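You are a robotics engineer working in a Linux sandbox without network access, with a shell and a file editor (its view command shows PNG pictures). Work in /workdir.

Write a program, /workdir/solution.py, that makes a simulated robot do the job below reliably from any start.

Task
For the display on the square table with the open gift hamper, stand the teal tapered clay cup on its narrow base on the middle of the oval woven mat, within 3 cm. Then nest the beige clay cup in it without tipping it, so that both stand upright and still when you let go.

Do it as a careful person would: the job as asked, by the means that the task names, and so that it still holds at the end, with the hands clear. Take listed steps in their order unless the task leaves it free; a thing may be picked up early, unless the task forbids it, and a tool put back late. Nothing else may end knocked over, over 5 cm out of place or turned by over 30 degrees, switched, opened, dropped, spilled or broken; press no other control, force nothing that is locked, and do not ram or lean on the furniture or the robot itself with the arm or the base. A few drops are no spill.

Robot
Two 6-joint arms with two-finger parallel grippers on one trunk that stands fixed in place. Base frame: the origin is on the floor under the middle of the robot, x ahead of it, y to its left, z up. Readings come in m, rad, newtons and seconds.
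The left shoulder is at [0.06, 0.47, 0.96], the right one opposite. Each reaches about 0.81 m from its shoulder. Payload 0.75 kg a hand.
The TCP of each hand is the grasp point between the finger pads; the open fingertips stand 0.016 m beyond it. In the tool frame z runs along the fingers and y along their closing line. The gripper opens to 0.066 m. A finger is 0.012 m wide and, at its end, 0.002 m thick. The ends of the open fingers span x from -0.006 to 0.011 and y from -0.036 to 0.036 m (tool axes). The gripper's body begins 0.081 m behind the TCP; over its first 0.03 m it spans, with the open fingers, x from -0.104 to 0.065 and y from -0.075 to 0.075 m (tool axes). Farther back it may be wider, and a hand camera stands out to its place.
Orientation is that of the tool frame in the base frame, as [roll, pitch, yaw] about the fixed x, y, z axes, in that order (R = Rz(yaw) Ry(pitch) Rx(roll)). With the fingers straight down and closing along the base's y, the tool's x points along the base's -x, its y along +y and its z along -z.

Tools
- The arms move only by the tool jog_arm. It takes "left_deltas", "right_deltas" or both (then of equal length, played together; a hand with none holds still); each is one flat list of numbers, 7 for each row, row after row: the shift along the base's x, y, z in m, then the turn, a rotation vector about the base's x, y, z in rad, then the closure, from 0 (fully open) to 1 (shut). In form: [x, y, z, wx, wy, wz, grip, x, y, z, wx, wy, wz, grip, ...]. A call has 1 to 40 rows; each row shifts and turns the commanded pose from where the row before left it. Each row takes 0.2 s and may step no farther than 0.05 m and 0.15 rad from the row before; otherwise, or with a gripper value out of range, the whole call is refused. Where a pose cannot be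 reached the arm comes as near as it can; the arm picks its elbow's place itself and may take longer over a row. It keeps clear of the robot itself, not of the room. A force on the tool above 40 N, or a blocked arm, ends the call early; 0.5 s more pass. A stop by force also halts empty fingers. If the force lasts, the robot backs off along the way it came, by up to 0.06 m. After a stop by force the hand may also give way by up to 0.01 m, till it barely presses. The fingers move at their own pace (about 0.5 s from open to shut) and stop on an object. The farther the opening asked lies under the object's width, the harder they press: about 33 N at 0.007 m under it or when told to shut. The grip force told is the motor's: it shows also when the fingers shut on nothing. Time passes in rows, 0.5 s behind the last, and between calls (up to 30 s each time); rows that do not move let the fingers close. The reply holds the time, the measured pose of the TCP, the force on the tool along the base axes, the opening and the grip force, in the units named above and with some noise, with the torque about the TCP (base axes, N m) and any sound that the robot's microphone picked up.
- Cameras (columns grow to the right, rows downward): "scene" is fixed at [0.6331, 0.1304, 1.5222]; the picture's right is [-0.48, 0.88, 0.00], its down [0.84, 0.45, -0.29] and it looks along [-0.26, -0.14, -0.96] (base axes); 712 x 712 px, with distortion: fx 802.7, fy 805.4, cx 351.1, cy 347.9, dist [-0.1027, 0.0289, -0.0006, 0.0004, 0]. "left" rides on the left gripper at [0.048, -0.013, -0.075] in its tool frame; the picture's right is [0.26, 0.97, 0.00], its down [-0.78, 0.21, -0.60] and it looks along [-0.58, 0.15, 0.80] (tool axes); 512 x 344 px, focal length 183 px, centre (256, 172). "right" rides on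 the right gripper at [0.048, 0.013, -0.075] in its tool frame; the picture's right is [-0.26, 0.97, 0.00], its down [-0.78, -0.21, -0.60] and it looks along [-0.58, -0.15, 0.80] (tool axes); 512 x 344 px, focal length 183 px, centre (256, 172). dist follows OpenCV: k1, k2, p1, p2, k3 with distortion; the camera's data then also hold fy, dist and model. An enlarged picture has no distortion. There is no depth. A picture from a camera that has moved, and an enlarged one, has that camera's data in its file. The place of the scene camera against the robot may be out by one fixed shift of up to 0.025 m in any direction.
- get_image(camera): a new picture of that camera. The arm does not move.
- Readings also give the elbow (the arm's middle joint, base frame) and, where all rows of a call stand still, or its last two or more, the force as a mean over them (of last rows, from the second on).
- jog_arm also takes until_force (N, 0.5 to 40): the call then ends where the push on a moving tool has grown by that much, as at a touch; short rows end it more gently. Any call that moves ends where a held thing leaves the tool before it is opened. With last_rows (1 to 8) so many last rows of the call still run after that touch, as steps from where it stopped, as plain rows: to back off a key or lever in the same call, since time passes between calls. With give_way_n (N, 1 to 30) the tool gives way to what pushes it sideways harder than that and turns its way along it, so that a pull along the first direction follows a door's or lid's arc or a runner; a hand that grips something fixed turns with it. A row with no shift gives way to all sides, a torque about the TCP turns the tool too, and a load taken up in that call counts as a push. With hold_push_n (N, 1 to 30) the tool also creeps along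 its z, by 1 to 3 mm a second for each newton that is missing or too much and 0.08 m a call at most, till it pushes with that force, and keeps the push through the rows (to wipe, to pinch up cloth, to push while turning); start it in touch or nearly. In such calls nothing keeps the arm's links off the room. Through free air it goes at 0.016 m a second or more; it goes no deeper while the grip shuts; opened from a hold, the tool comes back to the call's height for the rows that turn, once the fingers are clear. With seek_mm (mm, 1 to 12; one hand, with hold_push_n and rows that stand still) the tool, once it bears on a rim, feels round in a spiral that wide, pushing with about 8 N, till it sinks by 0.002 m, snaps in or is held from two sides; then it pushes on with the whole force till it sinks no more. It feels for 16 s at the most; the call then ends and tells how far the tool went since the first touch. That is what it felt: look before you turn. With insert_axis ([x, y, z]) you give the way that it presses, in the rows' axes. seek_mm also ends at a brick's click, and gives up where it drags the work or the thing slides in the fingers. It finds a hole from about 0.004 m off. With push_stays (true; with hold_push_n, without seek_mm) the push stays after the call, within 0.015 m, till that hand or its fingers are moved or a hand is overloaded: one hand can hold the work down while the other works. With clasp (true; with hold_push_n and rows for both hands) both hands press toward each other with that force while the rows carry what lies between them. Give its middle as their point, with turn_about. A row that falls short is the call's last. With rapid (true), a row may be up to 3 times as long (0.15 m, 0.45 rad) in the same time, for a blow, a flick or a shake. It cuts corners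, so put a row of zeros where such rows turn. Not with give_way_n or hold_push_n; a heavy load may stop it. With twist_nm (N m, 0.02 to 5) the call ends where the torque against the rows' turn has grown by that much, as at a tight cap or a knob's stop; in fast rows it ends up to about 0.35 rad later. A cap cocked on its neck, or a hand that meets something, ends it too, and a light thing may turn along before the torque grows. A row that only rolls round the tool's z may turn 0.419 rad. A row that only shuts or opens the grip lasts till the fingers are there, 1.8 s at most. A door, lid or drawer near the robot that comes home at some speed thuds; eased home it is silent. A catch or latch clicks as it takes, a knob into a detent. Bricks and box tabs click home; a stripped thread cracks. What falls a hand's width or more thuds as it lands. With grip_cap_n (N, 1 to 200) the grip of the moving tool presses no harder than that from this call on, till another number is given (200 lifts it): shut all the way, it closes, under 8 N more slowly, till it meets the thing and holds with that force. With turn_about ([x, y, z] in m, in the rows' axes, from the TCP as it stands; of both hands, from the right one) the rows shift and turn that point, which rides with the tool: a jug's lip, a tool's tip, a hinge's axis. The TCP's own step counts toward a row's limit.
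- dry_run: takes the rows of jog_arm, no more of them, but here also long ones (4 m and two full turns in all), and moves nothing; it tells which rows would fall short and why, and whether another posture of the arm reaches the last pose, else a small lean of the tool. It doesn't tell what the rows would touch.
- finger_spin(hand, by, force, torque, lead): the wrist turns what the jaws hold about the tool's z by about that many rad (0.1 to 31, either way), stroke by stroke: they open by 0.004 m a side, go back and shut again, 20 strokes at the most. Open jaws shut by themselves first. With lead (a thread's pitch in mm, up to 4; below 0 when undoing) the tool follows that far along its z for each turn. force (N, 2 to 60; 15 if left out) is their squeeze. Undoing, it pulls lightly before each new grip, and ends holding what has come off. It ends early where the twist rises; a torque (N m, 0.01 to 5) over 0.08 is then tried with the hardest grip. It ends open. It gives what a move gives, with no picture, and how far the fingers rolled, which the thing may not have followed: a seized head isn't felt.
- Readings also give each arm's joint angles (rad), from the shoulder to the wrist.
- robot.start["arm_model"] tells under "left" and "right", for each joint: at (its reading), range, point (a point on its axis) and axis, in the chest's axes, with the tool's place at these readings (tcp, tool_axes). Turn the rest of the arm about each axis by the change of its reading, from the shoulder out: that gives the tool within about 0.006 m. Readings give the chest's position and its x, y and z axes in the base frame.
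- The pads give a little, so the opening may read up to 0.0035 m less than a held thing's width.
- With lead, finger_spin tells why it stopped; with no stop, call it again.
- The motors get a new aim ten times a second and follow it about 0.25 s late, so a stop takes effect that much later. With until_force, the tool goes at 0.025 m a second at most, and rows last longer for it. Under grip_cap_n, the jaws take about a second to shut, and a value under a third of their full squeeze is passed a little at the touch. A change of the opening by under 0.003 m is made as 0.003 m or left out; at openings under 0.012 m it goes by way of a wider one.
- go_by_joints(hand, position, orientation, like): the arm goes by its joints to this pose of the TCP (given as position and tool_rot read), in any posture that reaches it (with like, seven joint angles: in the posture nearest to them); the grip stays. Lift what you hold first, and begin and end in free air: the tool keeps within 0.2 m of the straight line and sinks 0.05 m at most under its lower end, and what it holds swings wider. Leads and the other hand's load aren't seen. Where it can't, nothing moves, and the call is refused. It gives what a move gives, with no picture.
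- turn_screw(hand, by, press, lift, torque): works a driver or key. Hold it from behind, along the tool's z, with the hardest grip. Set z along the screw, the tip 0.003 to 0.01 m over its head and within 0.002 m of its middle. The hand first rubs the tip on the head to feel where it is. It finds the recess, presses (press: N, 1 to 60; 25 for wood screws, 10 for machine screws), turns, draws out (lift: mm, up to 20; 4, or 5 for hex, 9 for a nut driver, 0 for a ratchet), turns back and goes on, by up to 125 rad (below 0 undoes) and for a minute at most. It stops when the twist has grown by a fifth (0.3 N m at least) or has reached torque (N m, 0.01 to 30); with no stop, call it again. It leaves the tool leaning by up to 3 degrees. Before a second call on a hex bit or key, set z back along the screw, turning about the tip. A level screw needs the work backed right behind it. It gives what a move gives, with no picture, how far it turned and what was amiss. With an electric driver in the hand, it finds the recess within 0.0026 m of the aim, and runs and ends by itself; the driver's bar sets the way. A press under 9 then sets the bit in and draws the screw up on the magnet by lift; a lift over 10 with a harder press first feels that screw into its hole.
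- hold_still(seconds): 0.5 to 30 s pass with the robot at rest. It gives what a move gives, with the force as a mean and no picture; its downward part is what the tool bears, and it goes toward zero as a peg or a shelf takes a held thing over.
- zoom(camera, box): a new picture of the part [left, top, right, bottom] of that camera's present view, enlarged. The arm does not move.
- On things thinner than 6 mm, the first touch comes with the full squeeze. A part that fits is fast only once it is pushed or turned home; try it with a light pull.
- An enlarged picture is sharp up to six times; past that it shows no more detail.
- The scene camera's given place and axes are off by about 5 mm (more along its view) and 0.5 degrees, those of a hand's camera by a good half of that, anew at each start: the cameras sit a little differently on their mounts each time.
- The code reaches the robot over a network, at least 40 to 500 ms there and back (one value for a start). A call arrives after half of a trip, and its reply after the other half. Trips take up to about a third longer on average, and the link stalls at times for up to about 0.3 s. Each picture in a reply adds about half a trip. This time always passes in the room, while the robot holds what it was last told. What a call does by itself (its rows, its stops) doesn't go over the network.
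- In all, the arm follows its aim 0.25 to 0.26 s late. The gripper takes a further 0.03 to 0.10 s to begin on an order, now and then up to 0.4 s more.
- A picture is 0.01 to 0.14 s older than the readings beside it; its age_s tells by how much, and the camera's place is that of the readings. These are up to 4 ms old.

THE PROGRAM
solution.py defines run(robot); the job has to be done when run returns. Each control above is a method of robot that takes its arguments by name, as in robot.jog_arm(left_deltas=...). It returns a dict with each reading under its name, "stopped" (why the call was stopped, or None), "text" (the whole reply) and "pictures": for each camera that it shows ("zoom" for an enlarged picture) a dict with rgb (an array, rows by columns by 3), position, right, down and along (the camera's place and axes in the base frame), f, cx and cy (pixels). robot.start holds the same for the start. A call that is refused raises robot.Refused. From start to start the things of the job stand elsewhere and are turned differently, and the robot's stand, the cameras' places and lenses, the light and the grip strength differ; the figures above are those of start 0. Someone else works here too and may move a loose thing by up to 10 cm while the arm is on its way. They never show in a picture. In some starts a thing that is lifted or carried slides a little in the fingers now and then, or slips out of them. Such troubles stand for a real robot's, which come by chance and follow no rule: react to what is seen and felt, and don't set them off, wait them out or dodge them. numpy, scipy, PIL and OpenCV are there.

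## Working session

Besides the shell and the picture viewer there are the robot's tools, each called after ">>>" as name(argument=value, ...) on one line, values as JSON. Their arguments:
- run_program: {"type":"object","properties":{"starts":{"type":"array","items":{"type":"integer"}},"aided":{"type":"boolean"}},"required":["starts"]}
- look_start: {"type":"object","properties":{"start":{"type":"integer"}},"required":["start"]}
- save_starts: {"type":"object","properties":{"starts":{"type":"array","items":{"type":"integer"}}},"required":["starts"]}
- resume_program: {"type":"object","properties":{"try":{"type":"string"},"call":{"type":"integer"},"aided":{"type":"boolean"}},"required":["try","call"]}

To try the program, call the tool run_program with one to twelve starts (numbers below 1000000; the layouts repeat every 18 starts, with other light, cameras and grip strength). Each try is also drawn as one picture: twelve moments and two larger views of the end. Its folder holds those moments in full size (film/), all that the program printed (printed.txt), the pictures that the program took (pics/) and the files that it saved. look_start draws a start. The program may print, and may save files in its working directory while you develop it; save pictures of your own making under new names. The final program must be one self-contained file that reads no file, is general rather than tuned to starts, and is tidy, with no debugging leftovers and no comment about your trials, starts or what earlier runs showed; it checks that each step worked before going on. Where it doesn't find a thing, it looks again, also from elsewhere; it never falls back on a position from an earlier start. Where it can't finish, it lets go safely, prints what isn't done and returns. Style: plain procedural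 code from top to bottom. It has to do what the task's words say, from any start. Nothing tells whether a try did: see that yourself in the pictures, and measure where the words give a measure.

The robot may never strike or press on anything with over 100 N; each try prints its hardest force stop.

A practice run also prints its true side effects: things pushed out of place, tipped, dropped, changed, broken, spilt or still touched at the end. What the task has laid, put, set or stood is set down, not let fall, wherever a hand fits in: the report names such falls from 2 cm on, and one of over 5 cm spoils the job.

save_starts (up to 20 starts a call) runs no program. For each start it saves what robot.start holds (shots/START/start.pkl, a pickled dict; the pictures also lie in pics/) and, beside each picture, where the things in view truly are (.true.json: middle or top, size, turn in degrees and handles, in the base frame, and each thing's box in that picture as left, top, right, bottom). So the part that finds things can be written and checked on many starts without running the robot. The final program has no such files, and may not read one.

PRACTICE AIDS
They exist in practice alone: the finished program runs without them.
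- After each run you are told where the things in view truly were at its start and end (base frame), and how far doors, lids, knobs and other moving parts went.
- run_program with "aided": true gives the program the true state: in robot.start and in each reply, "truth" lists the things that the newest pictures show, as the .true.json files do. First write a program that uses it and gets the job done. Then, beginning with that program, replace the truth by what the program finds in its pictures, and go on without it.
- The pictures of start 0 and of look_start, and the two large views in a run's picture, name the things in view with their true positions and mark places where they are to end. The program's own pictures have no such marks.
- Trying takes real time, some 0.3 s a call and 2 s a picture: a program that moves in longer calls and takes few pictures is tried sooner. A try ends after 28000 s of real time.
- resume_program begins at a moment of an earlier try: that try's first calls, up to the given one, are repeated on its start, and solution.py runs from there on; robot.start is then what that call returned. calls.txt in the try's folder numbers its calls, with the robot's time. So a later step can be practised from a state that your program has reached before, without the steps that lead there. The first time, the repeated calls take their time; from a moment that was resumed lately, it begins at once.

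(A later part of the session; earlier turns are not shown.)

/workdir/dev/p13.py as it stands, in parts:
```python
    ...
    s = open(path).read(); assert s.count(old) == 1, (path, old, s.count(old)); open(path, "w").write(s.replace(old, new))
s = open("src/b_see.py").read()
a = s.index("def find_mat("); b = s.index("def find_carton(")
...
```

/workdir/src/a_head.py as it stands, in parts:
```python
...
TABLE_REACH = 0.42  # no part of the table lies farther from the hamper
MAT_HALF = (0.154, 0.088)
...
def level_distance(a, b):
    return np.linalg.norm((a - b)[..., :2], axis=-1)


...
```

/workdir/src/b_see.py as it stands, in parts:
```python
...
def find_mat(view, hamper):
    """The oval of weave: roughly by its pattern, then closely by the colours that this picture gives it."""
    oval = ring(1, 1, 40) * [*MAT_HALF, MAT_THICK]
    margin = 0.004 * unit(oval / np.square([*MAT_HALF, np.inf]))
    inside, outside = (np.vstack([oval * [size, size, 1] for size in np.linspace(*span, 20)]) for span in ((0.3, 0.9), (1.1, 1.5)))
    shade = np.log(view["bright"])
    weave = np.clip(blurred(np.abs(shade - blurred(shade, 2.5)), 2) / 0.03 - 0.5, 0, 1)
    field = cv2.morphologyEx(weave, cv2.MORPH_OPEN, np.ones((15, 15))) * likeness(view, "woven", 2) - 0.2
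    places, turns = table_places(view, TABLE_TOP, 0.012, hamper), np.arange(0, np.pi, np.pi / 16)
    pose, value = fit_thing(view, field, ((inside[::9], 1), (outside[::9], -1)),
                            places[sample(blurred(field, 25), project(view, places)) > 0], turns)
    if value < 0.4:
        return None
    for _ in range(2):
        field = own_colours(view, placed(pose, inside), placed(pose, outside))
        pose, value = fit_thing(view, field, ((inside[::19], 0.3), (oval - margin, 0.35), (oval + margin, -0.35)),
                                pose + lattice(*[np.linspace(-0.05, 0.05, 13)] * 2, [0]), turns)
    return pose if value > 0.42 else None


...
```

```bash
cd /workdir && cat src/e_job.py; cat dev/shim.py; cat dev/t_look.py
```

```text
# ---------------------------------------------------------------- looking

def snapshot(job, camera):
    return prepare(dict(job["robot"].get_image(camera=camera)["pictures"][camera], camera=camera))


def enlarged(job, view, around):
    """The enlargement round a place of what a camera has just shown."""
    size = np.array(view["free"].shape[::-1])
    half = min(0.075 * view["f"] / np.linalg.norm(around - view["position"]), size.min() / 2)
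    middle = project(view, around).clip(half, size - half)
    box = np.r_[middle - half, middle + half].round().astype(int).tolist()
    picture = job["robot"].zoom(camera=view["camera"], box=box)["pictures"]["zoom"]
    scale = 240 / picture["rgb"].shape[1]
    return prepare({"rgb": cv2.resize(picture["rgb"], None, fx=scale, fy=scale, interpolation=cv2.INTER_AREA),
                    **{key: picture[key] * scale for key in ("f", "cx", "cy")},
                    **{key: view[key] for key in ("position", "right", "down", "along", "cast")}})


def place_camera(job, hand, view):
    position, axes = hand_pose(job, hand)
    place, view["right"], view["down"], view["along"] = job["arms"][hand]["mount"] @ axes.T
    view["position"] = position + place


def look(job, hand, turn_doubt, place_doubt=None, hold=None):
    """A picture of a hand's camera. It puts the hand's skew right and, given a doubt, its shift."""
    arm, things = job["arms"][hand], job["things"]
    view = snapshot(job, hand)
    place_camera(job, hand, view)
    hide_fingers(view, *hand_pose(job, hand), job["reading"][hand + "_grip_width"])
    around = dict(view, free=view["free"].copy())
    if hold:
        hide(around, cup_body(in_room(hold, *hand_pose(job, hand))))
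    plain = dict(around, free=around["free"].copy())
    for cup in job["cups"].values():
        hide(plain, cup_body(cup))
    if "mat" in things:
        hide(plain, placed(things["mat"], ring(1, 0, 24) * [*MAT_HALF, 0]))
    lines = straight_lines(plain)
    directions = np.vstack([UP] + [turned(turn * UP).T[:2] for turn in job["turns"].values()])
    turn, support = find_turn_error(lines, directions, max(turn_doubt, 0.02))
    turn *= (support > 30) / (1 + 0.02 / max(support, 30) / turn_doubt ** 2)
    if place_doubt and things:
        doubt = np.array([turn_doubt] * 3 + [place_doubt, place_doubt, 0.0005 if hold else 0.004])
        turn, shift = find_place_error(lines, directions, outlines(around, things, job["cups"]), turn, doubt)
        arm["shift"] = (arm["shift"] + shift).clip([-0.06, -0.06, -0.016], [0.06, 0.06, 0.016])
        arm["doubt"] = TRAVEL_DOUBT
    arm["skew"] = turned(turn) @ arm["skew"]
    place_camera(job, hand, view)
    return view


def standing_height(job, place):
    """The height of the rim of a cup that stands at a place, on the mat or beside it."""
    on_mat = (np.r_[place[:2] - job["things"]["mat"][:2], 0] @ turned(job["things"]["mat"][2] * UP))[:2]
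    return TABLE_TOP + CUP_HEIGHT + MAT_THICK * (np.linalg.norm(on_mat / (np.array(MAT_HALF) + 0.01)) < 1)


def rim_at(view, cup, height):
    """Where a cup's rim would be at another height, to look the same to a camera."""
    return on_plane(view, project(view, cup["rim"]), height)[0]


def find_cup(job, view, colour):
    """The upright cup of a colour, anywhere on the table in a picture."""
    places = table_places(view, TABLE_TOP + CUP_HEIGHT + 0.015, 0.003, job["things"]["hamper"])
    for place, _ in round_places(view, likeness(view, colour), RIM_RADIUS - 0.001, places, 2):
        cup = spot_cup(enlarged(job, view, place), colour, upright(place), "mapping")
        if cup:
            return upright(rim_at(view, cup, standing_height(job, cup["rim"])))
    return None


def add_to_map(job, view):
    """Search a picture for what the map lacks; all things are sought anew in the scene camera's."""
    things, cups = job["things"], job["cups"]
    for name, find in (("hamper", find_hamper), ("mat", find_mat), ("carton", find_carton), ("holder", find_holder)):
        if view["camera"] == "scene" or name not in things:
            pose = find(view, things.get("hamper"))
            things.update({} if pose is None else {name: pose})
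        if name == "hamper" and name in things:
            hide_hamper(view, things[name])
            job["turns"][name] = things[name][2]
    if "hamper" not in things or "mat" not in things:
        return
    if view["camera"] == "scene":
        job["turns"]["room"] = find_room_turn(view, things["mat"])
    if "holder" in things:
        hide(view, placed(things["holder"], ring(HOLDER_RADIUS, 0.015, 24)))
    for colour in {"teal", "beige"} - set(cups):
        cup = find_cup(job, view, colour)
        cups.update({colour: cup} if cup else {})
    if "beige" in cups and job["teal at"] is not None:
        inner = rim_at(view, cups["beige"], job["teal at"][2] + CAUGHT_RISE)
        if level_distance(inner, cups["teal"]["rim"] if "teal" in cups else job["teal at"]) < 0.04:
            cups.update(beige=upright(inner, SEAT_RISE), teal=upright(inner - CAUGHT_RISE * UP))
    if "teal" in cups:
        job["teal at"] = cups["teal"]["rim"]


def unmapped(job):
    return [name for name in THING_COLOURS if name not in job["things"] and name not in job["cups"]]


def survey(job):
    """Map the table from the scene camera, and from the hands' cameras where that misses something."""
    for hand in HANDS:
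        park(job, hand)
    job.update(working=None, cups={})
    job["things"].pop("mat", None)
    add_to_map(job, snapshot(job, "scene"))
    for hand in HANDS:
        for lookout in LOOKOUTS:
            if unmapped(job) and travel(job, hand, *high_pose(job["arms"][hand], *lookout)):
                add_to_map(job, look(job, hand, *job["arms"][hand]["doubt"]))
        park(job, hand)


def side_pose(job, hand, place):
    """The pose near a hand's parking place from which its camera best shows a place from the side, and its cost."""
    arm = job["arms"][hand]
    inward = -np.sign(arm["shoulder"][1]) * np.linspace(0.7, PARK[0], 4)
    turns = np.linspace(-1.8, 1.8, 13)
    stances = lattice(inward, [PARK[1]], [1.06, 1.12], turns, np.linspace(0.4, 1.6, 7), turns)
    positions, axes = pose_of(arm, stances)
    cameras = arm["mount"] @ np.swapaxes(axes, 1, 2)
    sight = place - positions - cameras[:, 0]
    right, down, along = np.einsum("nij,nj->in", cameras[:, 1:], unit(sight))
    sharpness = level_distance(sight, 0) / (sight ** 2).sum(1)
    gap = hand_room(obstacles(job, [place + 1]), arm, positions, axes, FULL_OPENING)
    cost = (strain(gap - 0.02, ease(arm, positions, axes)) + 20 * (right ** 2 + (down + 0.33) ** 2) + BARRED * (along < 0.8)
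            + 0.2 * (stances[:, 3] ** 2 + stances[:, 5] ** 2) - sharpness + BARRED * (level_distance(sight, 0) < -sight[:, 2]))
    k = np.argmin(cost)
    return cost[k], hand, positions[k], axes[k]


def measure_nest(job):
    """How far the beige rim stands over the teal one and how the cup leans, by one hand's camera or, in doubt, by both."""
    cup, rises, axes = job["cups"]["beige"], [], []
    for cost, hand, *pose in sorted(side_pose(job, hand, cup["rim"]) for hand in HANDS):
        if cost < BARRED / 2 and travel(job, hand, *pose):
            view = enlarged(job, look(job, hand, *job["arms"][hand]["doubt"]), cup["rim"] - 0.03 * UP)
            inner = spot_cup(view, "beige", cup, "nested")
            rise = inner and nest_rise(view, inner)
            if rise:
                rises.append(rise)
                axes.append(inner["axis"])
        park(job, hand)
        if rises and abs(np.mean(rises) - CAUGHT_RISE) > 0.0025:
            break
    return (np.mean(rises), unit(np.mean(axes, 0))) if rises else (None, None)


# ---------------------------------------------------------------- handling a cup
# A hold is a cup in the tool's axes.

def in_hand(cup, position, axes):
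    return dict(cup, rim=(cup["rim"] - position) @ axes, axis=cup["axis"] @ axes)


def in_room(hold, position, axes):
    return dict(hold, rim=position + axes @ hold["rim"], axis=axes @ hold["axis"])


def bearing(hold, rim, axes):
    """The pose nearest to some axes at which the held cup is upright with its rim at a place."""
    axes = turned(righting(axes @ hold["axis"])) @ axes
    return rim - axes @ hold["rim"], axes


def grip_depth(hold):
    return hold["rim"] @ hold["axis"]


def holding(job, hand):
    return job["arms"][hand]["closure"] == 1 and job["reading"][hand + "_grip_width"] > WALL_THICK[0]


def approach(job, colour, *goal):
    """Plan, go over the cup and find out where the hand truly is; then plan again with that."""
    plan = plan_move(job, colour, *goal)
    for _ in range(3):
        if plan is None:
            break
        hand, grip = plan["hand"], plan["grip"]
        position, axes = pinch_on(job["cups"][colour], grip)
        job["arms"][hand]["closure"] = 1 - OPENING / FULL_OPENING
        if not (park(job, HANDS[hand == "left"]) and travel(job, hand, overhead(job["arms"][hand], position, axes), axes)):
            return None
        look(job, hand, *job["arms"][hand]["doubt"])
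        job["working"] = hand
        plan, planned = plan_move(job, colour, *goal), plan
        if plan and plan["hand"] == hand and plan["grip"] == grip:
            return plan
    return plan and planned


def come_down(job, hand, colour, grip):
    """Bring the open fingers down round a cup's wall, in stages. The cup, or None where it isn't or doesn't stay as mapped."""
    cup = mapped = job["cups"][colour]
    for height, leeway in ((HOVER, 0.018), (0.058, 0.009), (0.034, 0.007), (0.005, 0.007)):
        position, axes = pinch_on(cup, grip)
        if not settle(job, hand, position + height * UP, axes, 0.002 + 0.06 * height, 0.012 + 0.2 * height):
            return None
        view = look(job, hand, 0.025, 0.01) if height == HOVER else look(job, hand, 0.012)
        seen = spot_cup(view, colour, cup, "standing" if height > 0.05 else "near")
        if seen is None or level_distance(rim_at(view, seen, cup["rim"][2]), cup["rim"]) > leeway:
            return None
        cup = dict(cup, rim=seen["rim"], axis=seen["axis"] if seen["axis"][2] < np.cos(0.08) else UP)
    lower = (mapped["rim"] - cup["rim"]) * UP
    job["arms"][hand]["shift"] = job["arms"][hand]["shift"] + lower
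    return dict(cup, rim=cup["rim"] + lower)


def pinch_at(job, hand, position, axes):
    """Shut the fingers, at a pose, on the wall that they stand round. False where they hold nothing, or both cups."""
    if settle(job, hand, position, axes):
        set_fingers(job, hand, 0.0)
    return holding(job, hand) and job["reading"][hand + "_grip_width"] < WALL_THICK[1]


def check_hold(job, hand, colour, hold, turn_doubt=0.012, place_doubt=None):
    """How the cup now sits in the fingers, or None where it is out of them; and the picture round it."""
    if not holding(job, hand):
        return None, None
    view = look(job, hand, turn_doubt, place_doubt, hold)
    position, axes = hand_pose(job, hand)
    guess, heading = in_room(hold, position, axes), np.arctan2(-axes[0, 1], axes[1, 1])
    cup = spot_cup(view, colour, guess, "held", heading) or spot_cup(view, colour, guess, "slid", heading) or guess
    hide(view, cup_body(cup))
    return in_hand(cup, position, axes), view


def carry(job, hand, colour, hold, way, turns):
    """Take the cup along a way, in stretches that make up for the arm's sag and any slide. The hold, and whether it got there.

    A cup that has slid nearly out of the fingers is not raised any more.
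    """
    far = level_distance(way[0], way[-1]) > 0.06
    for first, last in ((0, 1), (1, 5), (5, 6), (6, 9)):
        if grip_depth(hold) < LEAST_DEPTH and way[last - 1, 2] > way[max(first - 1, 0), 2] + 0.02:
            return hold, False
        poses = [bearing(hold, rim, axes) for rim, axes in zip(way[first:last], turns[first:last])]
        arrived = jog(job, hand, poses, 0.02) and settle(job, hand, *poses[-1], 0.005)
        hold, _ = check_hold(job, hand, colour, hold, 0.025, 0.008 if last == 9 and far else None)
        if hold is None or not arrived:
            return hold, False
    return hold, True


def set_down(job, hand, hold, rim, axes):
    """Lower the held cup over a place of its rim till it bears on something. False where that is well above it."""
    position, axes = bearing(hold, rim, axes)
    friction = FRICTION
    for height in (0.018, 0.009):
        settle(job, hand, position + height * UP, axes, 0.003)
        friction = max(friction, job["reading"][hand + "_contact_force"][2])
    sink_to_touch(job, hand, 0.0012, min(TOUCH + friction - job["reading"][hand + "_contact_force"][2], 25))
    return hand_pose(job, hand)[0][2] < position[2] + 0.014


def let_go(job, hand):
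    """Open the fingers round the wall and rise straight out of the cup."""
    position, axes = hand_pose(job, hand)
    if job["arms"][hand]["closure"] == 1:
        set_fingers(job, hand, LOOSE)
    settle(job, hand, position + 0.05 * UP, axes, 0.012, 0.015)
    set_fingers(job, hand, OPENING)


def find_under(job, hand, hold, axes):
    """The hold, and the teal cup as seen past the held one from the nearby places that show most of its rim."""
    teal, arm = job["cups"]["teal"], job["arms"][hand]
    hold, view = check_hold(job, hand, "beige", hold)
    if hold is None:
        return None, None
    here = in_room(hold, *hand_pose(job, hand))["rim"]
    rims = teal["rim"] + lattice(*[np.linspace(-0.05, 0.05, 11)] * 2, [OVER_RIM + 0.02])
    shown = sample(view["free"], project(view, (teal["rim"] + here - rims)[:, None] + ring(RIM_RADIUS, 0, 36))).mean(1)
    positions, axes = bearing(hold, rims, axes)
    columns, all_axes = obstacles(job, [teal["rim"]]), np.broadcast_to(axes, (len(rims), 3, 3))
    gap = np.minimum(hand_room(columns, arm, positions, all_axes, 0.0), cup_room(columns, rims))
    cost = 0.1 * strain(gap, ease(arm, positions, all_axes)) + 6 * level_distance(rims, teal["rim"]) - 2 * shown.clip(max=0.6)
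    for _ in range(2):
        k = np.argmin(cost)
        settle(job, hand, positions[k], axes, 0.005)
        hold, view = check_hold(job, hand, "beige", hold)
        seen = hold and spot_cup(view, "teal", teal, "under")
        if seen or hold is None:
            break
        cost += level_distance(rims, rims[k]) < 0.025
    return hold, seen


def lower_in(job, hand, hold, teal, axes):
    """Lower the held beige cup into the teal one, whose rim is at a place. The hold, and whether it went in."""
    settle(job, hand, *bearing(hold, teal + TURNING_RISE * UP, axes), 0.003, push=TOUCH + FRICTION)
    hold, _ = check_hold(job, hand, "beige", hold, 0.005)
    if hold is None:
        return None, False
    creep(job, hand, *bearing(hold, teal + ENTRY_RISE * UP, axes))
    if np.linalg.norm(in_room(hold, *hand_pose(job, hand))["rim"] - teal - ENTRY_RISE * UP) > 0.012:
        return hold, False
    jog(job, hand, [bearing(hold, teal + RELEASE_RISE * UP, axes)], 0.003)
< truncated lines 308-325 >
... = turned(turns[:, None] * UP) @ axes
    positions = teal + ENTRY_RISE * UP - all_axes @ hold["rim"]
    gap = hand_room(obstacles(job, [teal]), arm, positions, all_axes, LOOSE)
    sameness = np.cos(CUP_SIDES * (turns[:, None] - tried)).max(1)
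    return turns[np.argmin(strain(gap, ease(arm, positions, all_axes)) + 4 * sameness + abs(turns - tried[-1]))]


def free_caught(job, hand, cup, hold, height):
    """Take the beige cup again as it was held, ease it up, turn it and let it slide in, till it is seated.

    The open fingers stand round its wall; the teal rim is at the height. A cup that only leans is first
    tried unturned. Each try aims back toward where the teal cup first stood, so that it doesn't wander.
    """
    axes, tried, waists = hand_pose(job, hand)[1], [0.0], []
    while cup and len(tried) < 7:
        waists.append(cup["rim"] - CAUGHT_RISE * cup["axis"])
        now = hand_pose(job, hand)[1]
        teal = np.r_[waists[-1][:2] + (waists[0] - waists[-1])[:2].clip(-0.006, 0.006) / 2, height]
        depth = np.clip(cup["rim"][2] - height, SEAT_RISE, CAUGHT_RISE) - TIP_ROOM
        hold = dict(hold, rim=hold["rim"] + (depth - grip_depth(hold)) * hold["axis"])
        position = waists[-1] - now @ (hold["rim"] - CAUGHT_RISE * hold["axis"])
        creep(job, hand, position, now)
        if not pinch_at(job, hand, position, now):
            return
        creep(job, hand, *bearing(hold, teal + TURNING_RISE * UP, now))
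        fits = cup["rim"][2] < height + CAUGHT_RISE and tried.count(tried[-1]) < 2
        tried.append(tried[-1] if fits else fresh_turn(job, hand, hold, teal, axes, tried))
        hold, _ = lower_in(job, hand, hold, teal, turned(tried[-1] * UP) @ axes)
        cup = hold and release(job, hand, teal)


def put_back(job, hand, colour, hold, plan):
    """Take a held cup back along its way and stand it where it was."""
    here = in_room(hold, *hand_pose(job, hand))["rim"]
    steps = np.linspace(np.argmin(np.linalg.norm(plan["way"] - here, axis=1)), 0, 9).round().astype(int)
    way = np.vstack([[*here[:2], plan["way"][steps[0], 2]], plan["way"][steps[1:]]])
    hold, _ = carry(job, hand, colour, hold, way, plan["axes"][steps])
    if hold:
        set_down(job, hand, hold, plan["start"], plan["axes"][0])


def fetch(job, colour, plan):
    """Take a cup and carry it along its way. The hold, and whether it got there."""
    hand, mapped = plan["hand"], job["cups"][colour]["rim"]
    cup = come_down(job, hand, colour, plan["grip"])
    if cup is None or not pinch_at(job, hand, *pinch_on(cup, plan["grip"])):
        job["arms"][hand]["failed"].append(pinch(mapped, *plan["grip"])[1])
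        job["arms"][hand]["doubt"] = FIRST_DOUBT
        return None, False
    hold = in_hand(dict(cup, shown=CUP_HEIGHT), *hand_pose(job, hand))
    del job["cups"][colour]
    plan["start"] = cup["rim"]
    plan["way"] += (cup["rim"] - mapped) * (1 - level_distance(plan["way"], mapped)[:, None] / 0.08).clip(0)
    if cup["shown"] < CUP_HEIGHT:
        creep(job, hand, *bearing(hold, cup["rim"] + LIFT * UP, plan["axes"][0]))
    return carry(job, hand, colour, hold, plan["way"], plan["axes"])


# ---------------------------------------------------------------- the job

def stand_cup(job, colour, end):
    """Stand a cup with its rim at a place; failing that, put it back."""
    plan = approach(job, colour, end, LIFT)
    if plan:
        hold, arrived = fetch(job, colour, plan)
        if hold and not (arrived and set_down(job, plan["hand"], hold, end, plan["axes"][-1])):
            put_back(job, plan["hand"], colour, hold, plan)
        let_go(job, plan["hand"])


def nest_cup(job):
    """Nest the beige cup in the teal one; failing that, put it back."""
    plan = approach(job, "beige", job["cups"]["teal"]["rim"] + ENTRY_RISE * UP, OVER_RIM - ENTRY_RISE)
    if plan is None:
        return
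    hand, axes = plan["hand"], plan["axes"][-1]
    hold, arrived = fetch(job, "beige", plan)
    if arrived:
        hold, teal = find_under(job, hand, hold, axes)
        arrived = teal and settle(job, hand, *bearing(hold, teal["rim"] + OVER_RIM * UP, axes), 0.003)
    if arrived:
        hold, arrived = lower_in(job, hand, hold, teal["rim"], axes)
    if arrived:
        free_caught(job, hand, release(job, hand, teal["rim"]), hold, teal["rim"][2])
    elif hold:
        put_back(job, hand, "beige", hold, plan)
    let_go(job, hand)


def reseat_cup(job):
    """Go back to a nested cup that is caught or leans, and let it slide in anew."""
    plan = approach(job, "beige", job["cups"]["beige"]["rim"], LIFT)
    if plan:
        cup = come_down(job, plan["hand"], "beige", plan["grip"])
        if cup:
            hold = in_hand(dict(cup, shown=CUP_HEIGHT), *pinch_on(cup, plan["grip"]))
            free_caught(job, plan["hand"], cup, hold, job["cups"]["teal"]["rim"][2])
        let_go(job, plan["hand"])


def work(job):
    """Look at the table and do the next thing that it lacks, till it is right. Tells what isn't done."""
    lacking, aside, misses, reseats = None, None, 0, 0
    for _ in range(16):
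        survey(job)
        if unmapped(job):
            lacking = "the cups are not nested on the mat; not found standing on the table: " + ", ".join(unmapped(job))
            misses += 1
            if misses > 2:
                break
            continue
        teal, beige = job["cups"]["teal"]["rim"], job["cups"]["beige"]["rim"]
        middle = np.r_[job["things"]["mat"][:2], TABLE_TOP + MAT_THICK + CUP_HEIGHT]
        nested = level_distance(teal, beige) < 0.01
        aside = beige if aside is None else aside
        if level_distance(teal, middle) > (0.025 if nested else 0.014):
            lacking = "the teal cup is not on the middle of the mat"
            if nested or level_distance(beige, middle) < 0.09:
                stand_cup(job, "beige", aside)
            else:
                stand_cup(job, "teal", middle)
        elif not nested:
            lacking = "the beige cup is not nested in the teal one"
            nest_cup(job)
        else:
            rise, axis = measure_nest(job)
            if rise is None:
                return "the cups are nested, but it could not be seen how deep"
            if seated(rise, axis):
                return None
            lacking = "the beige cup is in the teal one, but " + ("leans" if rise < CAUGHT_RISE else "is not fully seated")
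            if reseats == 4:
                break
            reseats += 1
            job["cups"]["beige"] = dict(upright(teal + rise * UP, SEAT_RISE), axis=axis)
            reseat_cup(job)
    return lacking


def give_up(job):
    """Lower what a hand still holds till it bears on something, and let go."""
    for hand in HANDS:
        if holding(job, hand):
            sink_to_touch(job, hand, 0.006, TOUCH + FRICTION)
            let_go(job, hand)


def run(robot):
    job = {"robot": robot, "reading": robot.start, "things": {}, "cups": {}, "turns": {}, "teal at": None,
           "working": None, "arms": {hand: describe_arm(robot.start, hand) for hand in HANDS}}
    try:
        lacking = work(job)
    except robot.Refused as refusal:
        lacking = f"the cups are not known to be nested on the mat, as a call was refused: {refusal}"
        give_up(job)
    print("Not done: " + lacking if lacking else "Done: the cups stand nested on the middle of the mat.")


# ======== development wrapper
import pickle as _pk, time as _time, traceback as _tb
np.set_printoptions(suppress=True, linewidth=200, precision=4)
_LOG, _TXT, _BRIEF = [], [], []
_ST = {"truth": [], "n": 0, "clock": 0}
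def _say(*a): _TXT.append(" ".join(map(str, a)).replace("np.float64", ""))
def _note(s): _BRIEF.append(s); _say("  **", s)
def _cups():
    return [t for t in _ST["truth"] if t["name"] == "clay cup"]
def _rel(c):
    if len(c) != 2: return ""
    t, b = sorted(c, key=lambda t: t["centre"][2])
    return "(%.0f t%d,%d y%d)" % (1000 * (b["centre"][2] - t["centre"][2]), t["tilt"], b["tilt"], (b["yaw"] - t["yaw"] + 18) % 36 - 18)
class _Spy:
    def __init__(self, robot):
        self.r, self.start, self.Refused = robot, robot.start, robot.Refused
        self.last = robot.start
    def __getattr__(self, name):
        def call(**k):
            r = getattr(self.r, name)(**k)
            _ST["n"] += 1
            _LOG.append((_ST["n"], name, k, r))
            if name == "jog_arm":
                for h in HANDS:
                    if h + "_deltas" in k:
                        rows = np.reshape(k[h + "_deltas"], (-1, 7))
                        want = np.array(self.last[h + "_position"]) + rows[:, :3].sum(0)
                        R = Rotation.from_euler("xyz", self.last[h + "_tool_rot"])
                        for w in rows[:, 3:6]: R = Rotation.from_rotvec(w) * R
                        e = (Rotation.from_euler("xyz", r[h + "_tool_rot"]) * R.inv()).as_rotvec()
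                        snd = [l for l in r["text"].split("\n") if "sound" in l or "heard" in l or "thud" in l]
                        _say("#%d %.1fs %s %d rows d=%s -> %s err %s deg %s F %s w %.4f/%.0fN %s" % (_ST["n"], r["clock"], h[0], len(rows), (1000 * rows[:, :3].sum(0)).round(0), r[h + "_position"],
                              (1000 * (r[h + "_position"] - want)).round(0), np.degrees(e).round(0), r[h + "_contact_force"], r[h + "_grip_width"], r[h + "_grasp_force"], r["stopped"] or ""), *snd)
                        if snd or (r["stopped"] and "until_force" not in k): _note("#%d!%s" % (_ST["n"], (str(r["stopped"]) + " ".join(snd))[:50]))
                        _ST["clock"] = r["clock"]
            if "clock" in r and "left_position" in r: self.last = r
            if r.get("truth") is not None and r.get("pictures"):
                _ST["truth"] = r["truth"]
                _say("#%d %s %s" % (_ST["n"], name, k.get("camera")), *["%s t%s y%.0f" % (t["centre"], t["tilt"], t["yaw"]) for t in _cups()])
            elif r.get("pictures"): _say("#%d %s %s" % (_ST["n"], name, k.get("camera")))
            return r
        return call
_spot = spot_cup
def spot_cup(view, colour, guess, *a, **k):
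    c = _spot(view, colour, guess, *a, **k)
    _LOG.append((_ST["n"], "spot", dict(colour=colour, guess=guess, a=a, k=k, free=np.packbits(view["free"] > 0.5), position=view["position"]), c))
    if c is None: (_say if a[0] in ("mapping", "held") else _note)("#%d no-%s-%s" % (_ST["n"], colour, a[0]))
    elif a[0] in ("held", "slid") and abs(c["rim"] - guess["rim"])[2] > 0.006: _note("#%d slide%+.0f" % (_ST["n"], 1000 * (c["rim"] - guess["rim"])[2]))
    if c is None: pass
    else: _say("    spot", colour, a[0], "rim", c["rim"], "moved", (1000 * (c["rim"] - guess["rim"])).round(1), "tilt", np.degrees(-righting(c["axis"]))[:2].round(1),
                "val %.2f seen %.2f sharp %.2f tint %.2f" % (c["value"], c["seen"], c["sharp"], c["tint"]))
    return c
_plan = plan_move
def plan_move(job, colour, *a, **k):
    p = _plan(job, colour, *a, **k)
    _say("    plan", colour, p and ("cost %.2f" % p["cost"], p["hand"], p["grip"][0], np.degrees(p["grip"][1:]).round(), "turn %.0f" % np.degrees(turn_between(p["axes"][0], p["axes"][-1])[2]), p["way"][[0, 4, -1]].round(3).tolist()))
    if p is None: _note("NOPLAN")
    return p
_come = come_down
def come_down(job, hand, colour, grip):
    c = _come(job, hand, colour, grip); _note("%s:%s%.0f%s" % (colour, hand[0], np.degrees(grip[1]), "" if c else " lost")); return c
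_survey = survey
def survey(job, *a, **k):
    o = _survey(job, *a, **k)
    _note("S")
    _say("    survey", {n: v.round(3).tolist() for n, v in job["things"].items()}, {n: c["rim"].round(3).tolist() for n, c in job["cups"].items()}, job["turns"])
    return o
_fte, _fpe, _look = find_turn_error, find_place_error, look
def find_turn_error(*a):
    r = _fte(*a); _ST["note"] = "turn %s (%.0f)" % (np.degrees(r[0]).round(1), r[1]); return r
def find_place_error(*a):
    r = _fpe(*a); _ST["note"] += " joint %s place %s" % (np.degrees(r[0]).round(1), (1000 * r[1]).round()); return r
def look(job, hand, *a, **k):
    v = _look(job, hand, *a, **k); arm = job["arms"][hand]
    _say("    look", _ST["note"], "=> skew", np.degrees(Rotation.from_matrix(arm["skew"]).as_rotvec()).round(1), "shift", (1000 * arm["shift"]).round())
    _LOG.append((_ST["n"], "look", dict(hand=hand, a=a, k=k), dict(cam={q: v[q] for q in ("position", "right", "down", "along")}, pose=hand_pose(job, hand), width=job["reading"][hand + "_grip_width"], things=dict(job["things"]), cups=dict(job["cups"]), turns=dict(job["turns"]))))
    return v
_set_down, _lower_in, _rise, _enl = set_down, lower_in, nest_rise, enlarged
def set_down(job, hand, hold, rim, axes):
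    r = _set_down(job, hand, hold, rim, axes)
    high = 1000 * (in_room(hold, *hand_pose(job, hand))["rim"] - rim)[2]
    job["robot"].get_image(camera=hand)
    _say("    SETDOWN aim", rim, "high %.1f" % high); _note("d%+.0f" % high)
    return r
def lower_in(job, hand, hold, teal, axes):
    r = _lower_in(job, hand, hold, teal, axes)
    high = 1000 * (in_room(r[0] or hold, *hand_pose(job, hand))["rim"] - teal)[2]
    job["robot"].get_image(camera=hand); c = _cups(); _ST["teal"] = teal
    _say("    LOWERED aim", teal, "high %.1f" % high); _note("in%.0f" % high + _rel(c))
    return r
_release = release
def release(job, hand, teal):
    r = _release(job, hand, teal); c = _LOG[-1][3]
    _note("rel%s" % (c and "%.0f/%.0f°" % (1000 * (c["rim"] - teal)[2], np.degrees(np.arccos(c["axis"][2])))) + _rel(_cups()))
    return r
def nest_rise(view, inner):
    r = _rise(view, inner); c = _cups()
    _LOG.append((_ST["n"], "rise", dict(view={q: view[q] for q in ("rgb", "f", "cx", "cy", "position", "right", "down", "along")}, inner=inner, truth=c), r))
    _note("rise %s/%.1f°" % (r and "%.1f" % (1000 * r), np.degrees(np.arccos(inner["axis"][2]))) + _rel(c))
    return r
_run = run
def run(robot):
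    t0 = _time.process_time()
    try: _run(_Spy(robot))
    except Exception: print("CRASH", _tb.format_exc())
    print(" ".join(_BRIEF), "| %.0fs %d calls cpu %.0f" % (_ST["clock"], _ST["n"], _time.process_time() - t0))
    open("log.txt", "w").write("\n".join(_TXT) + "\n")
    _pk.dump([(0, "start", {}, robot.start)] + _LOG, open("log.pkl", "wb"))
# the mat finder on hand-camera pictures taken from travel height
import pickle,glob,numpy as np,cv2,re, sol as S
np.set_printoptions(suppress=True,precision=3,linewidth=220)
for f in sorted(glob.glob('/workdir/runs/023*/log.pkl'))[-4:]:
    L=pickle.load(open(f,'rb')); pic=None; c=0
    for n,name,k,r in L:
        if name=='get_image' and k['camera']!='scene': pic=r['pictures'][k['camera']]
        if name=='look' and r['pose'][0][2]>0.9 and 'hamper' in r['things'] and c<5:
            c+=1
            v=S.prepare(dict(pic,**r['cam'],camera=k['hand'])); S.hide_fingers(v,*r['pose'],r['width']); h=r['things']['hamper']; S.hide_hamper(v,h)
            m=S.find_mat(v,h); t=r['things'].get('mat')
            print(f[-18:-8],n,k['hand'],m,t)
```

```bash
cd /workdir && cp -r src src_021 && python - <<'E'
p='src/b_see.py'; 
import glob
for p in glob.glob('src/*.py'):
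    s=open(p).read()
    if "return pose if value > 0.42 else None" in s:
        s=s.replace("return pose if value > 0.42 else None","return pose if value > 0.42 and level_distance(pose, hamper) < TABLE_REACH - MAT_HALF[1] else None")
        open(p,'w').write(s); print(p)
E
grep -n "hamper is None\|things.get(\"hamper\")" src/*.py; sed -n 1,200p dev/t_mat3.py; sed -n 300,330p src/e_job.py >/dev/null; grep -n "def seated" -A25 src/e_job.py
```

```text
src/b_see.py
src/b_see.py:223:    return places if hamper is None else places[level_distance(places, hamper) < TABLE_REACH]
src/e_job.py:82:            pose = find(view, things.get("hamper"))
import pickle,sys,numpy as np,cv2,re, sol as S
from common import *
from multiprocessing import Pool
cv2.setNumThreads(1)
D=pickle.load(open('scenes.pkl','rb'))
def prep(it):
    name,pics=it; i=int(re.search(r'start(\d+)',name)[1])%18; out=[]
    for n,p in pics:
        v=S.prepare(dict(p,camera='scene')); h=S.find_hamper(v,None); S.hide_hamper(v,h); ho=S.find_holder(v,h)
        out.append([name+'#%d'%n,h,ho,None,S.find_mat(v,h)])
    d,th=load(i); N=named(th); W=N['W']
    hs=[o[2] for o in out if o[2] is not None]
    exp=W(0,0,0)[:2]+(np.median(hs,0)[:2]-W(-.106,.027,0)[:2] if hs else np.nan)
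    for o in out: o[3]=np.r_[exp,np.radians(N['yaw'])]
    return out
if __name__=='__main__':
    with Pool(2) as P: R=sum(P.map(prep,D,2),[])
    pickle.dump(R,open('matref.pkl','wb'))
    print('no holder',[r[0] for r in R if r[2] is None])
    e=np.nan_to_num(np.array([np.linalg.norm(r[4][:2]-r[3][:2]) if r[4] is not None else 1 for r in R])*1000)
    print(np.percentile(e,[50,90,97,100]))
    for k in np.argsort(-e)[:25]: print(R[k][0],'%.1f'%e[k])
311:def seated(rise, axis):
312-    return rise < CAUGHT_RISE and axis[2] > np.cos(MOST_LEAN)
313-
314-
315-def release(job, hand, teal):
316-    """Open the fingers a little. The beige cup where it is then seen to be caught high or to lean, else None."""
317-    set_fingers(job, hand, LOOSE)
318-    cup = spot_cup(look(job, hand, 0.005), "beige", upright(teal + CAUGHT_RISE * UP, SEAT_RISE), "released")
319-    return cup if cup and not seated(cup["rim"][2] - teal[2] - 0.001, cup["axis"]) else None
320-
321-
322-def fresh_turn(job, hand, hold, teal, axes, tried):
323-    """The turn of the held cup about the teal one's axis that is least like those tried and that the hand has room for."""
324-    arm, turns = job["arms"][hand], np.radians(np.arange(-27, 28, 3))
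325-    all_axes = turned(turns[:, None] * UP) @ axes
326-    positions = teal + ENTRY_RISE * UP - all_axes @ hold["rim"]
327-    gap = hand_room(obstacles(job, [teal]), arm, positions, all_axes, LOOSE)
328-    sameness = np.cos(CUP_SIDES * (turns[:, None] - tried)).max(1)
329-    return turns[np.argmin(strain(gap, ease(arm, positions, all_axes)) + 4 * sameness + abs(turns - tried[-1]))]
330-
331-
332-def free_caught(job, hand, cup, hold, height):
333-    """Take the beige cup again as it was held, ease it up, turn it and let it slide in, till it is seated.
334-
335-    The open fingers stand round its wall; the teal rim is at the height. A cup that only leans is first
336-    tried unturned. Each try aims back toward where the teal cup first stood, so that it doesn't wander.
```

```bash
cd /workdir && python - <<'E'
p='src/b_see.py'; s=open(p).read()
s=s.replace("    return pose if value > 0.42 and level_distance(pose, hamper) < TABLE_REACH - MAT_HALF[1] else None",
"    on_table = hamper is None or level_distance(pose, hamper) < TABLE_REACH\n    return pose if value > 0.42 and on_table else None")
open(p,'w').write(s)
E
bash dev/build.sh dev/shim.py && cd dev && timeout 550 python t_look.py
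```

```text
3_start152 7 left None [ 0.46  -0.023  0.79 ]
3_start152 9 left None [ 0.46  -0.023  0.79 ]
3_start152 24 left None [ 0.46  -0.023  0.787]
3_start152 26 left None [ 0.46  -0.023  0.787]
3_start152 65 right [ 0.464 -0.018  0.792] [ 0.46  -0.023  0.791]
3_start153 7 left None [0.463 0.02  0.758]
3_start153 9 left None [0.463 0.02  0.758]
3_start153 47 right None [0.463 0.017 0.79 ]
3_start153 60 right [0.46  0.015 0.785] [0.463 0.017 0.796]
3_start153 141 left [0.455 0.018 0.8  ] [0.463 0.017 0.789]
3_start157 7 left None [0.445 0.058 0.794]
3_start157 45 right [0.443 0.059 0.768] [0.445 0.058 0.78 ]
3_start157 59 right None [0.445 0.058 0.782]
3_start157 208 left [0.44  0.059 0.769] [0.445 0.057 0.78 ]
3_start159 7 left [0.421 0.032 0.785] [0.428 0.034 0.717]
3_start159 10 left None [0.428 0.034 0.717]
3_start159 12 left None [0.428 0.034 0.717]
3_start159 14 left None [0.428 0.034 0.717]
3_start159 49 left [0.423 0.027 0.786] None
```

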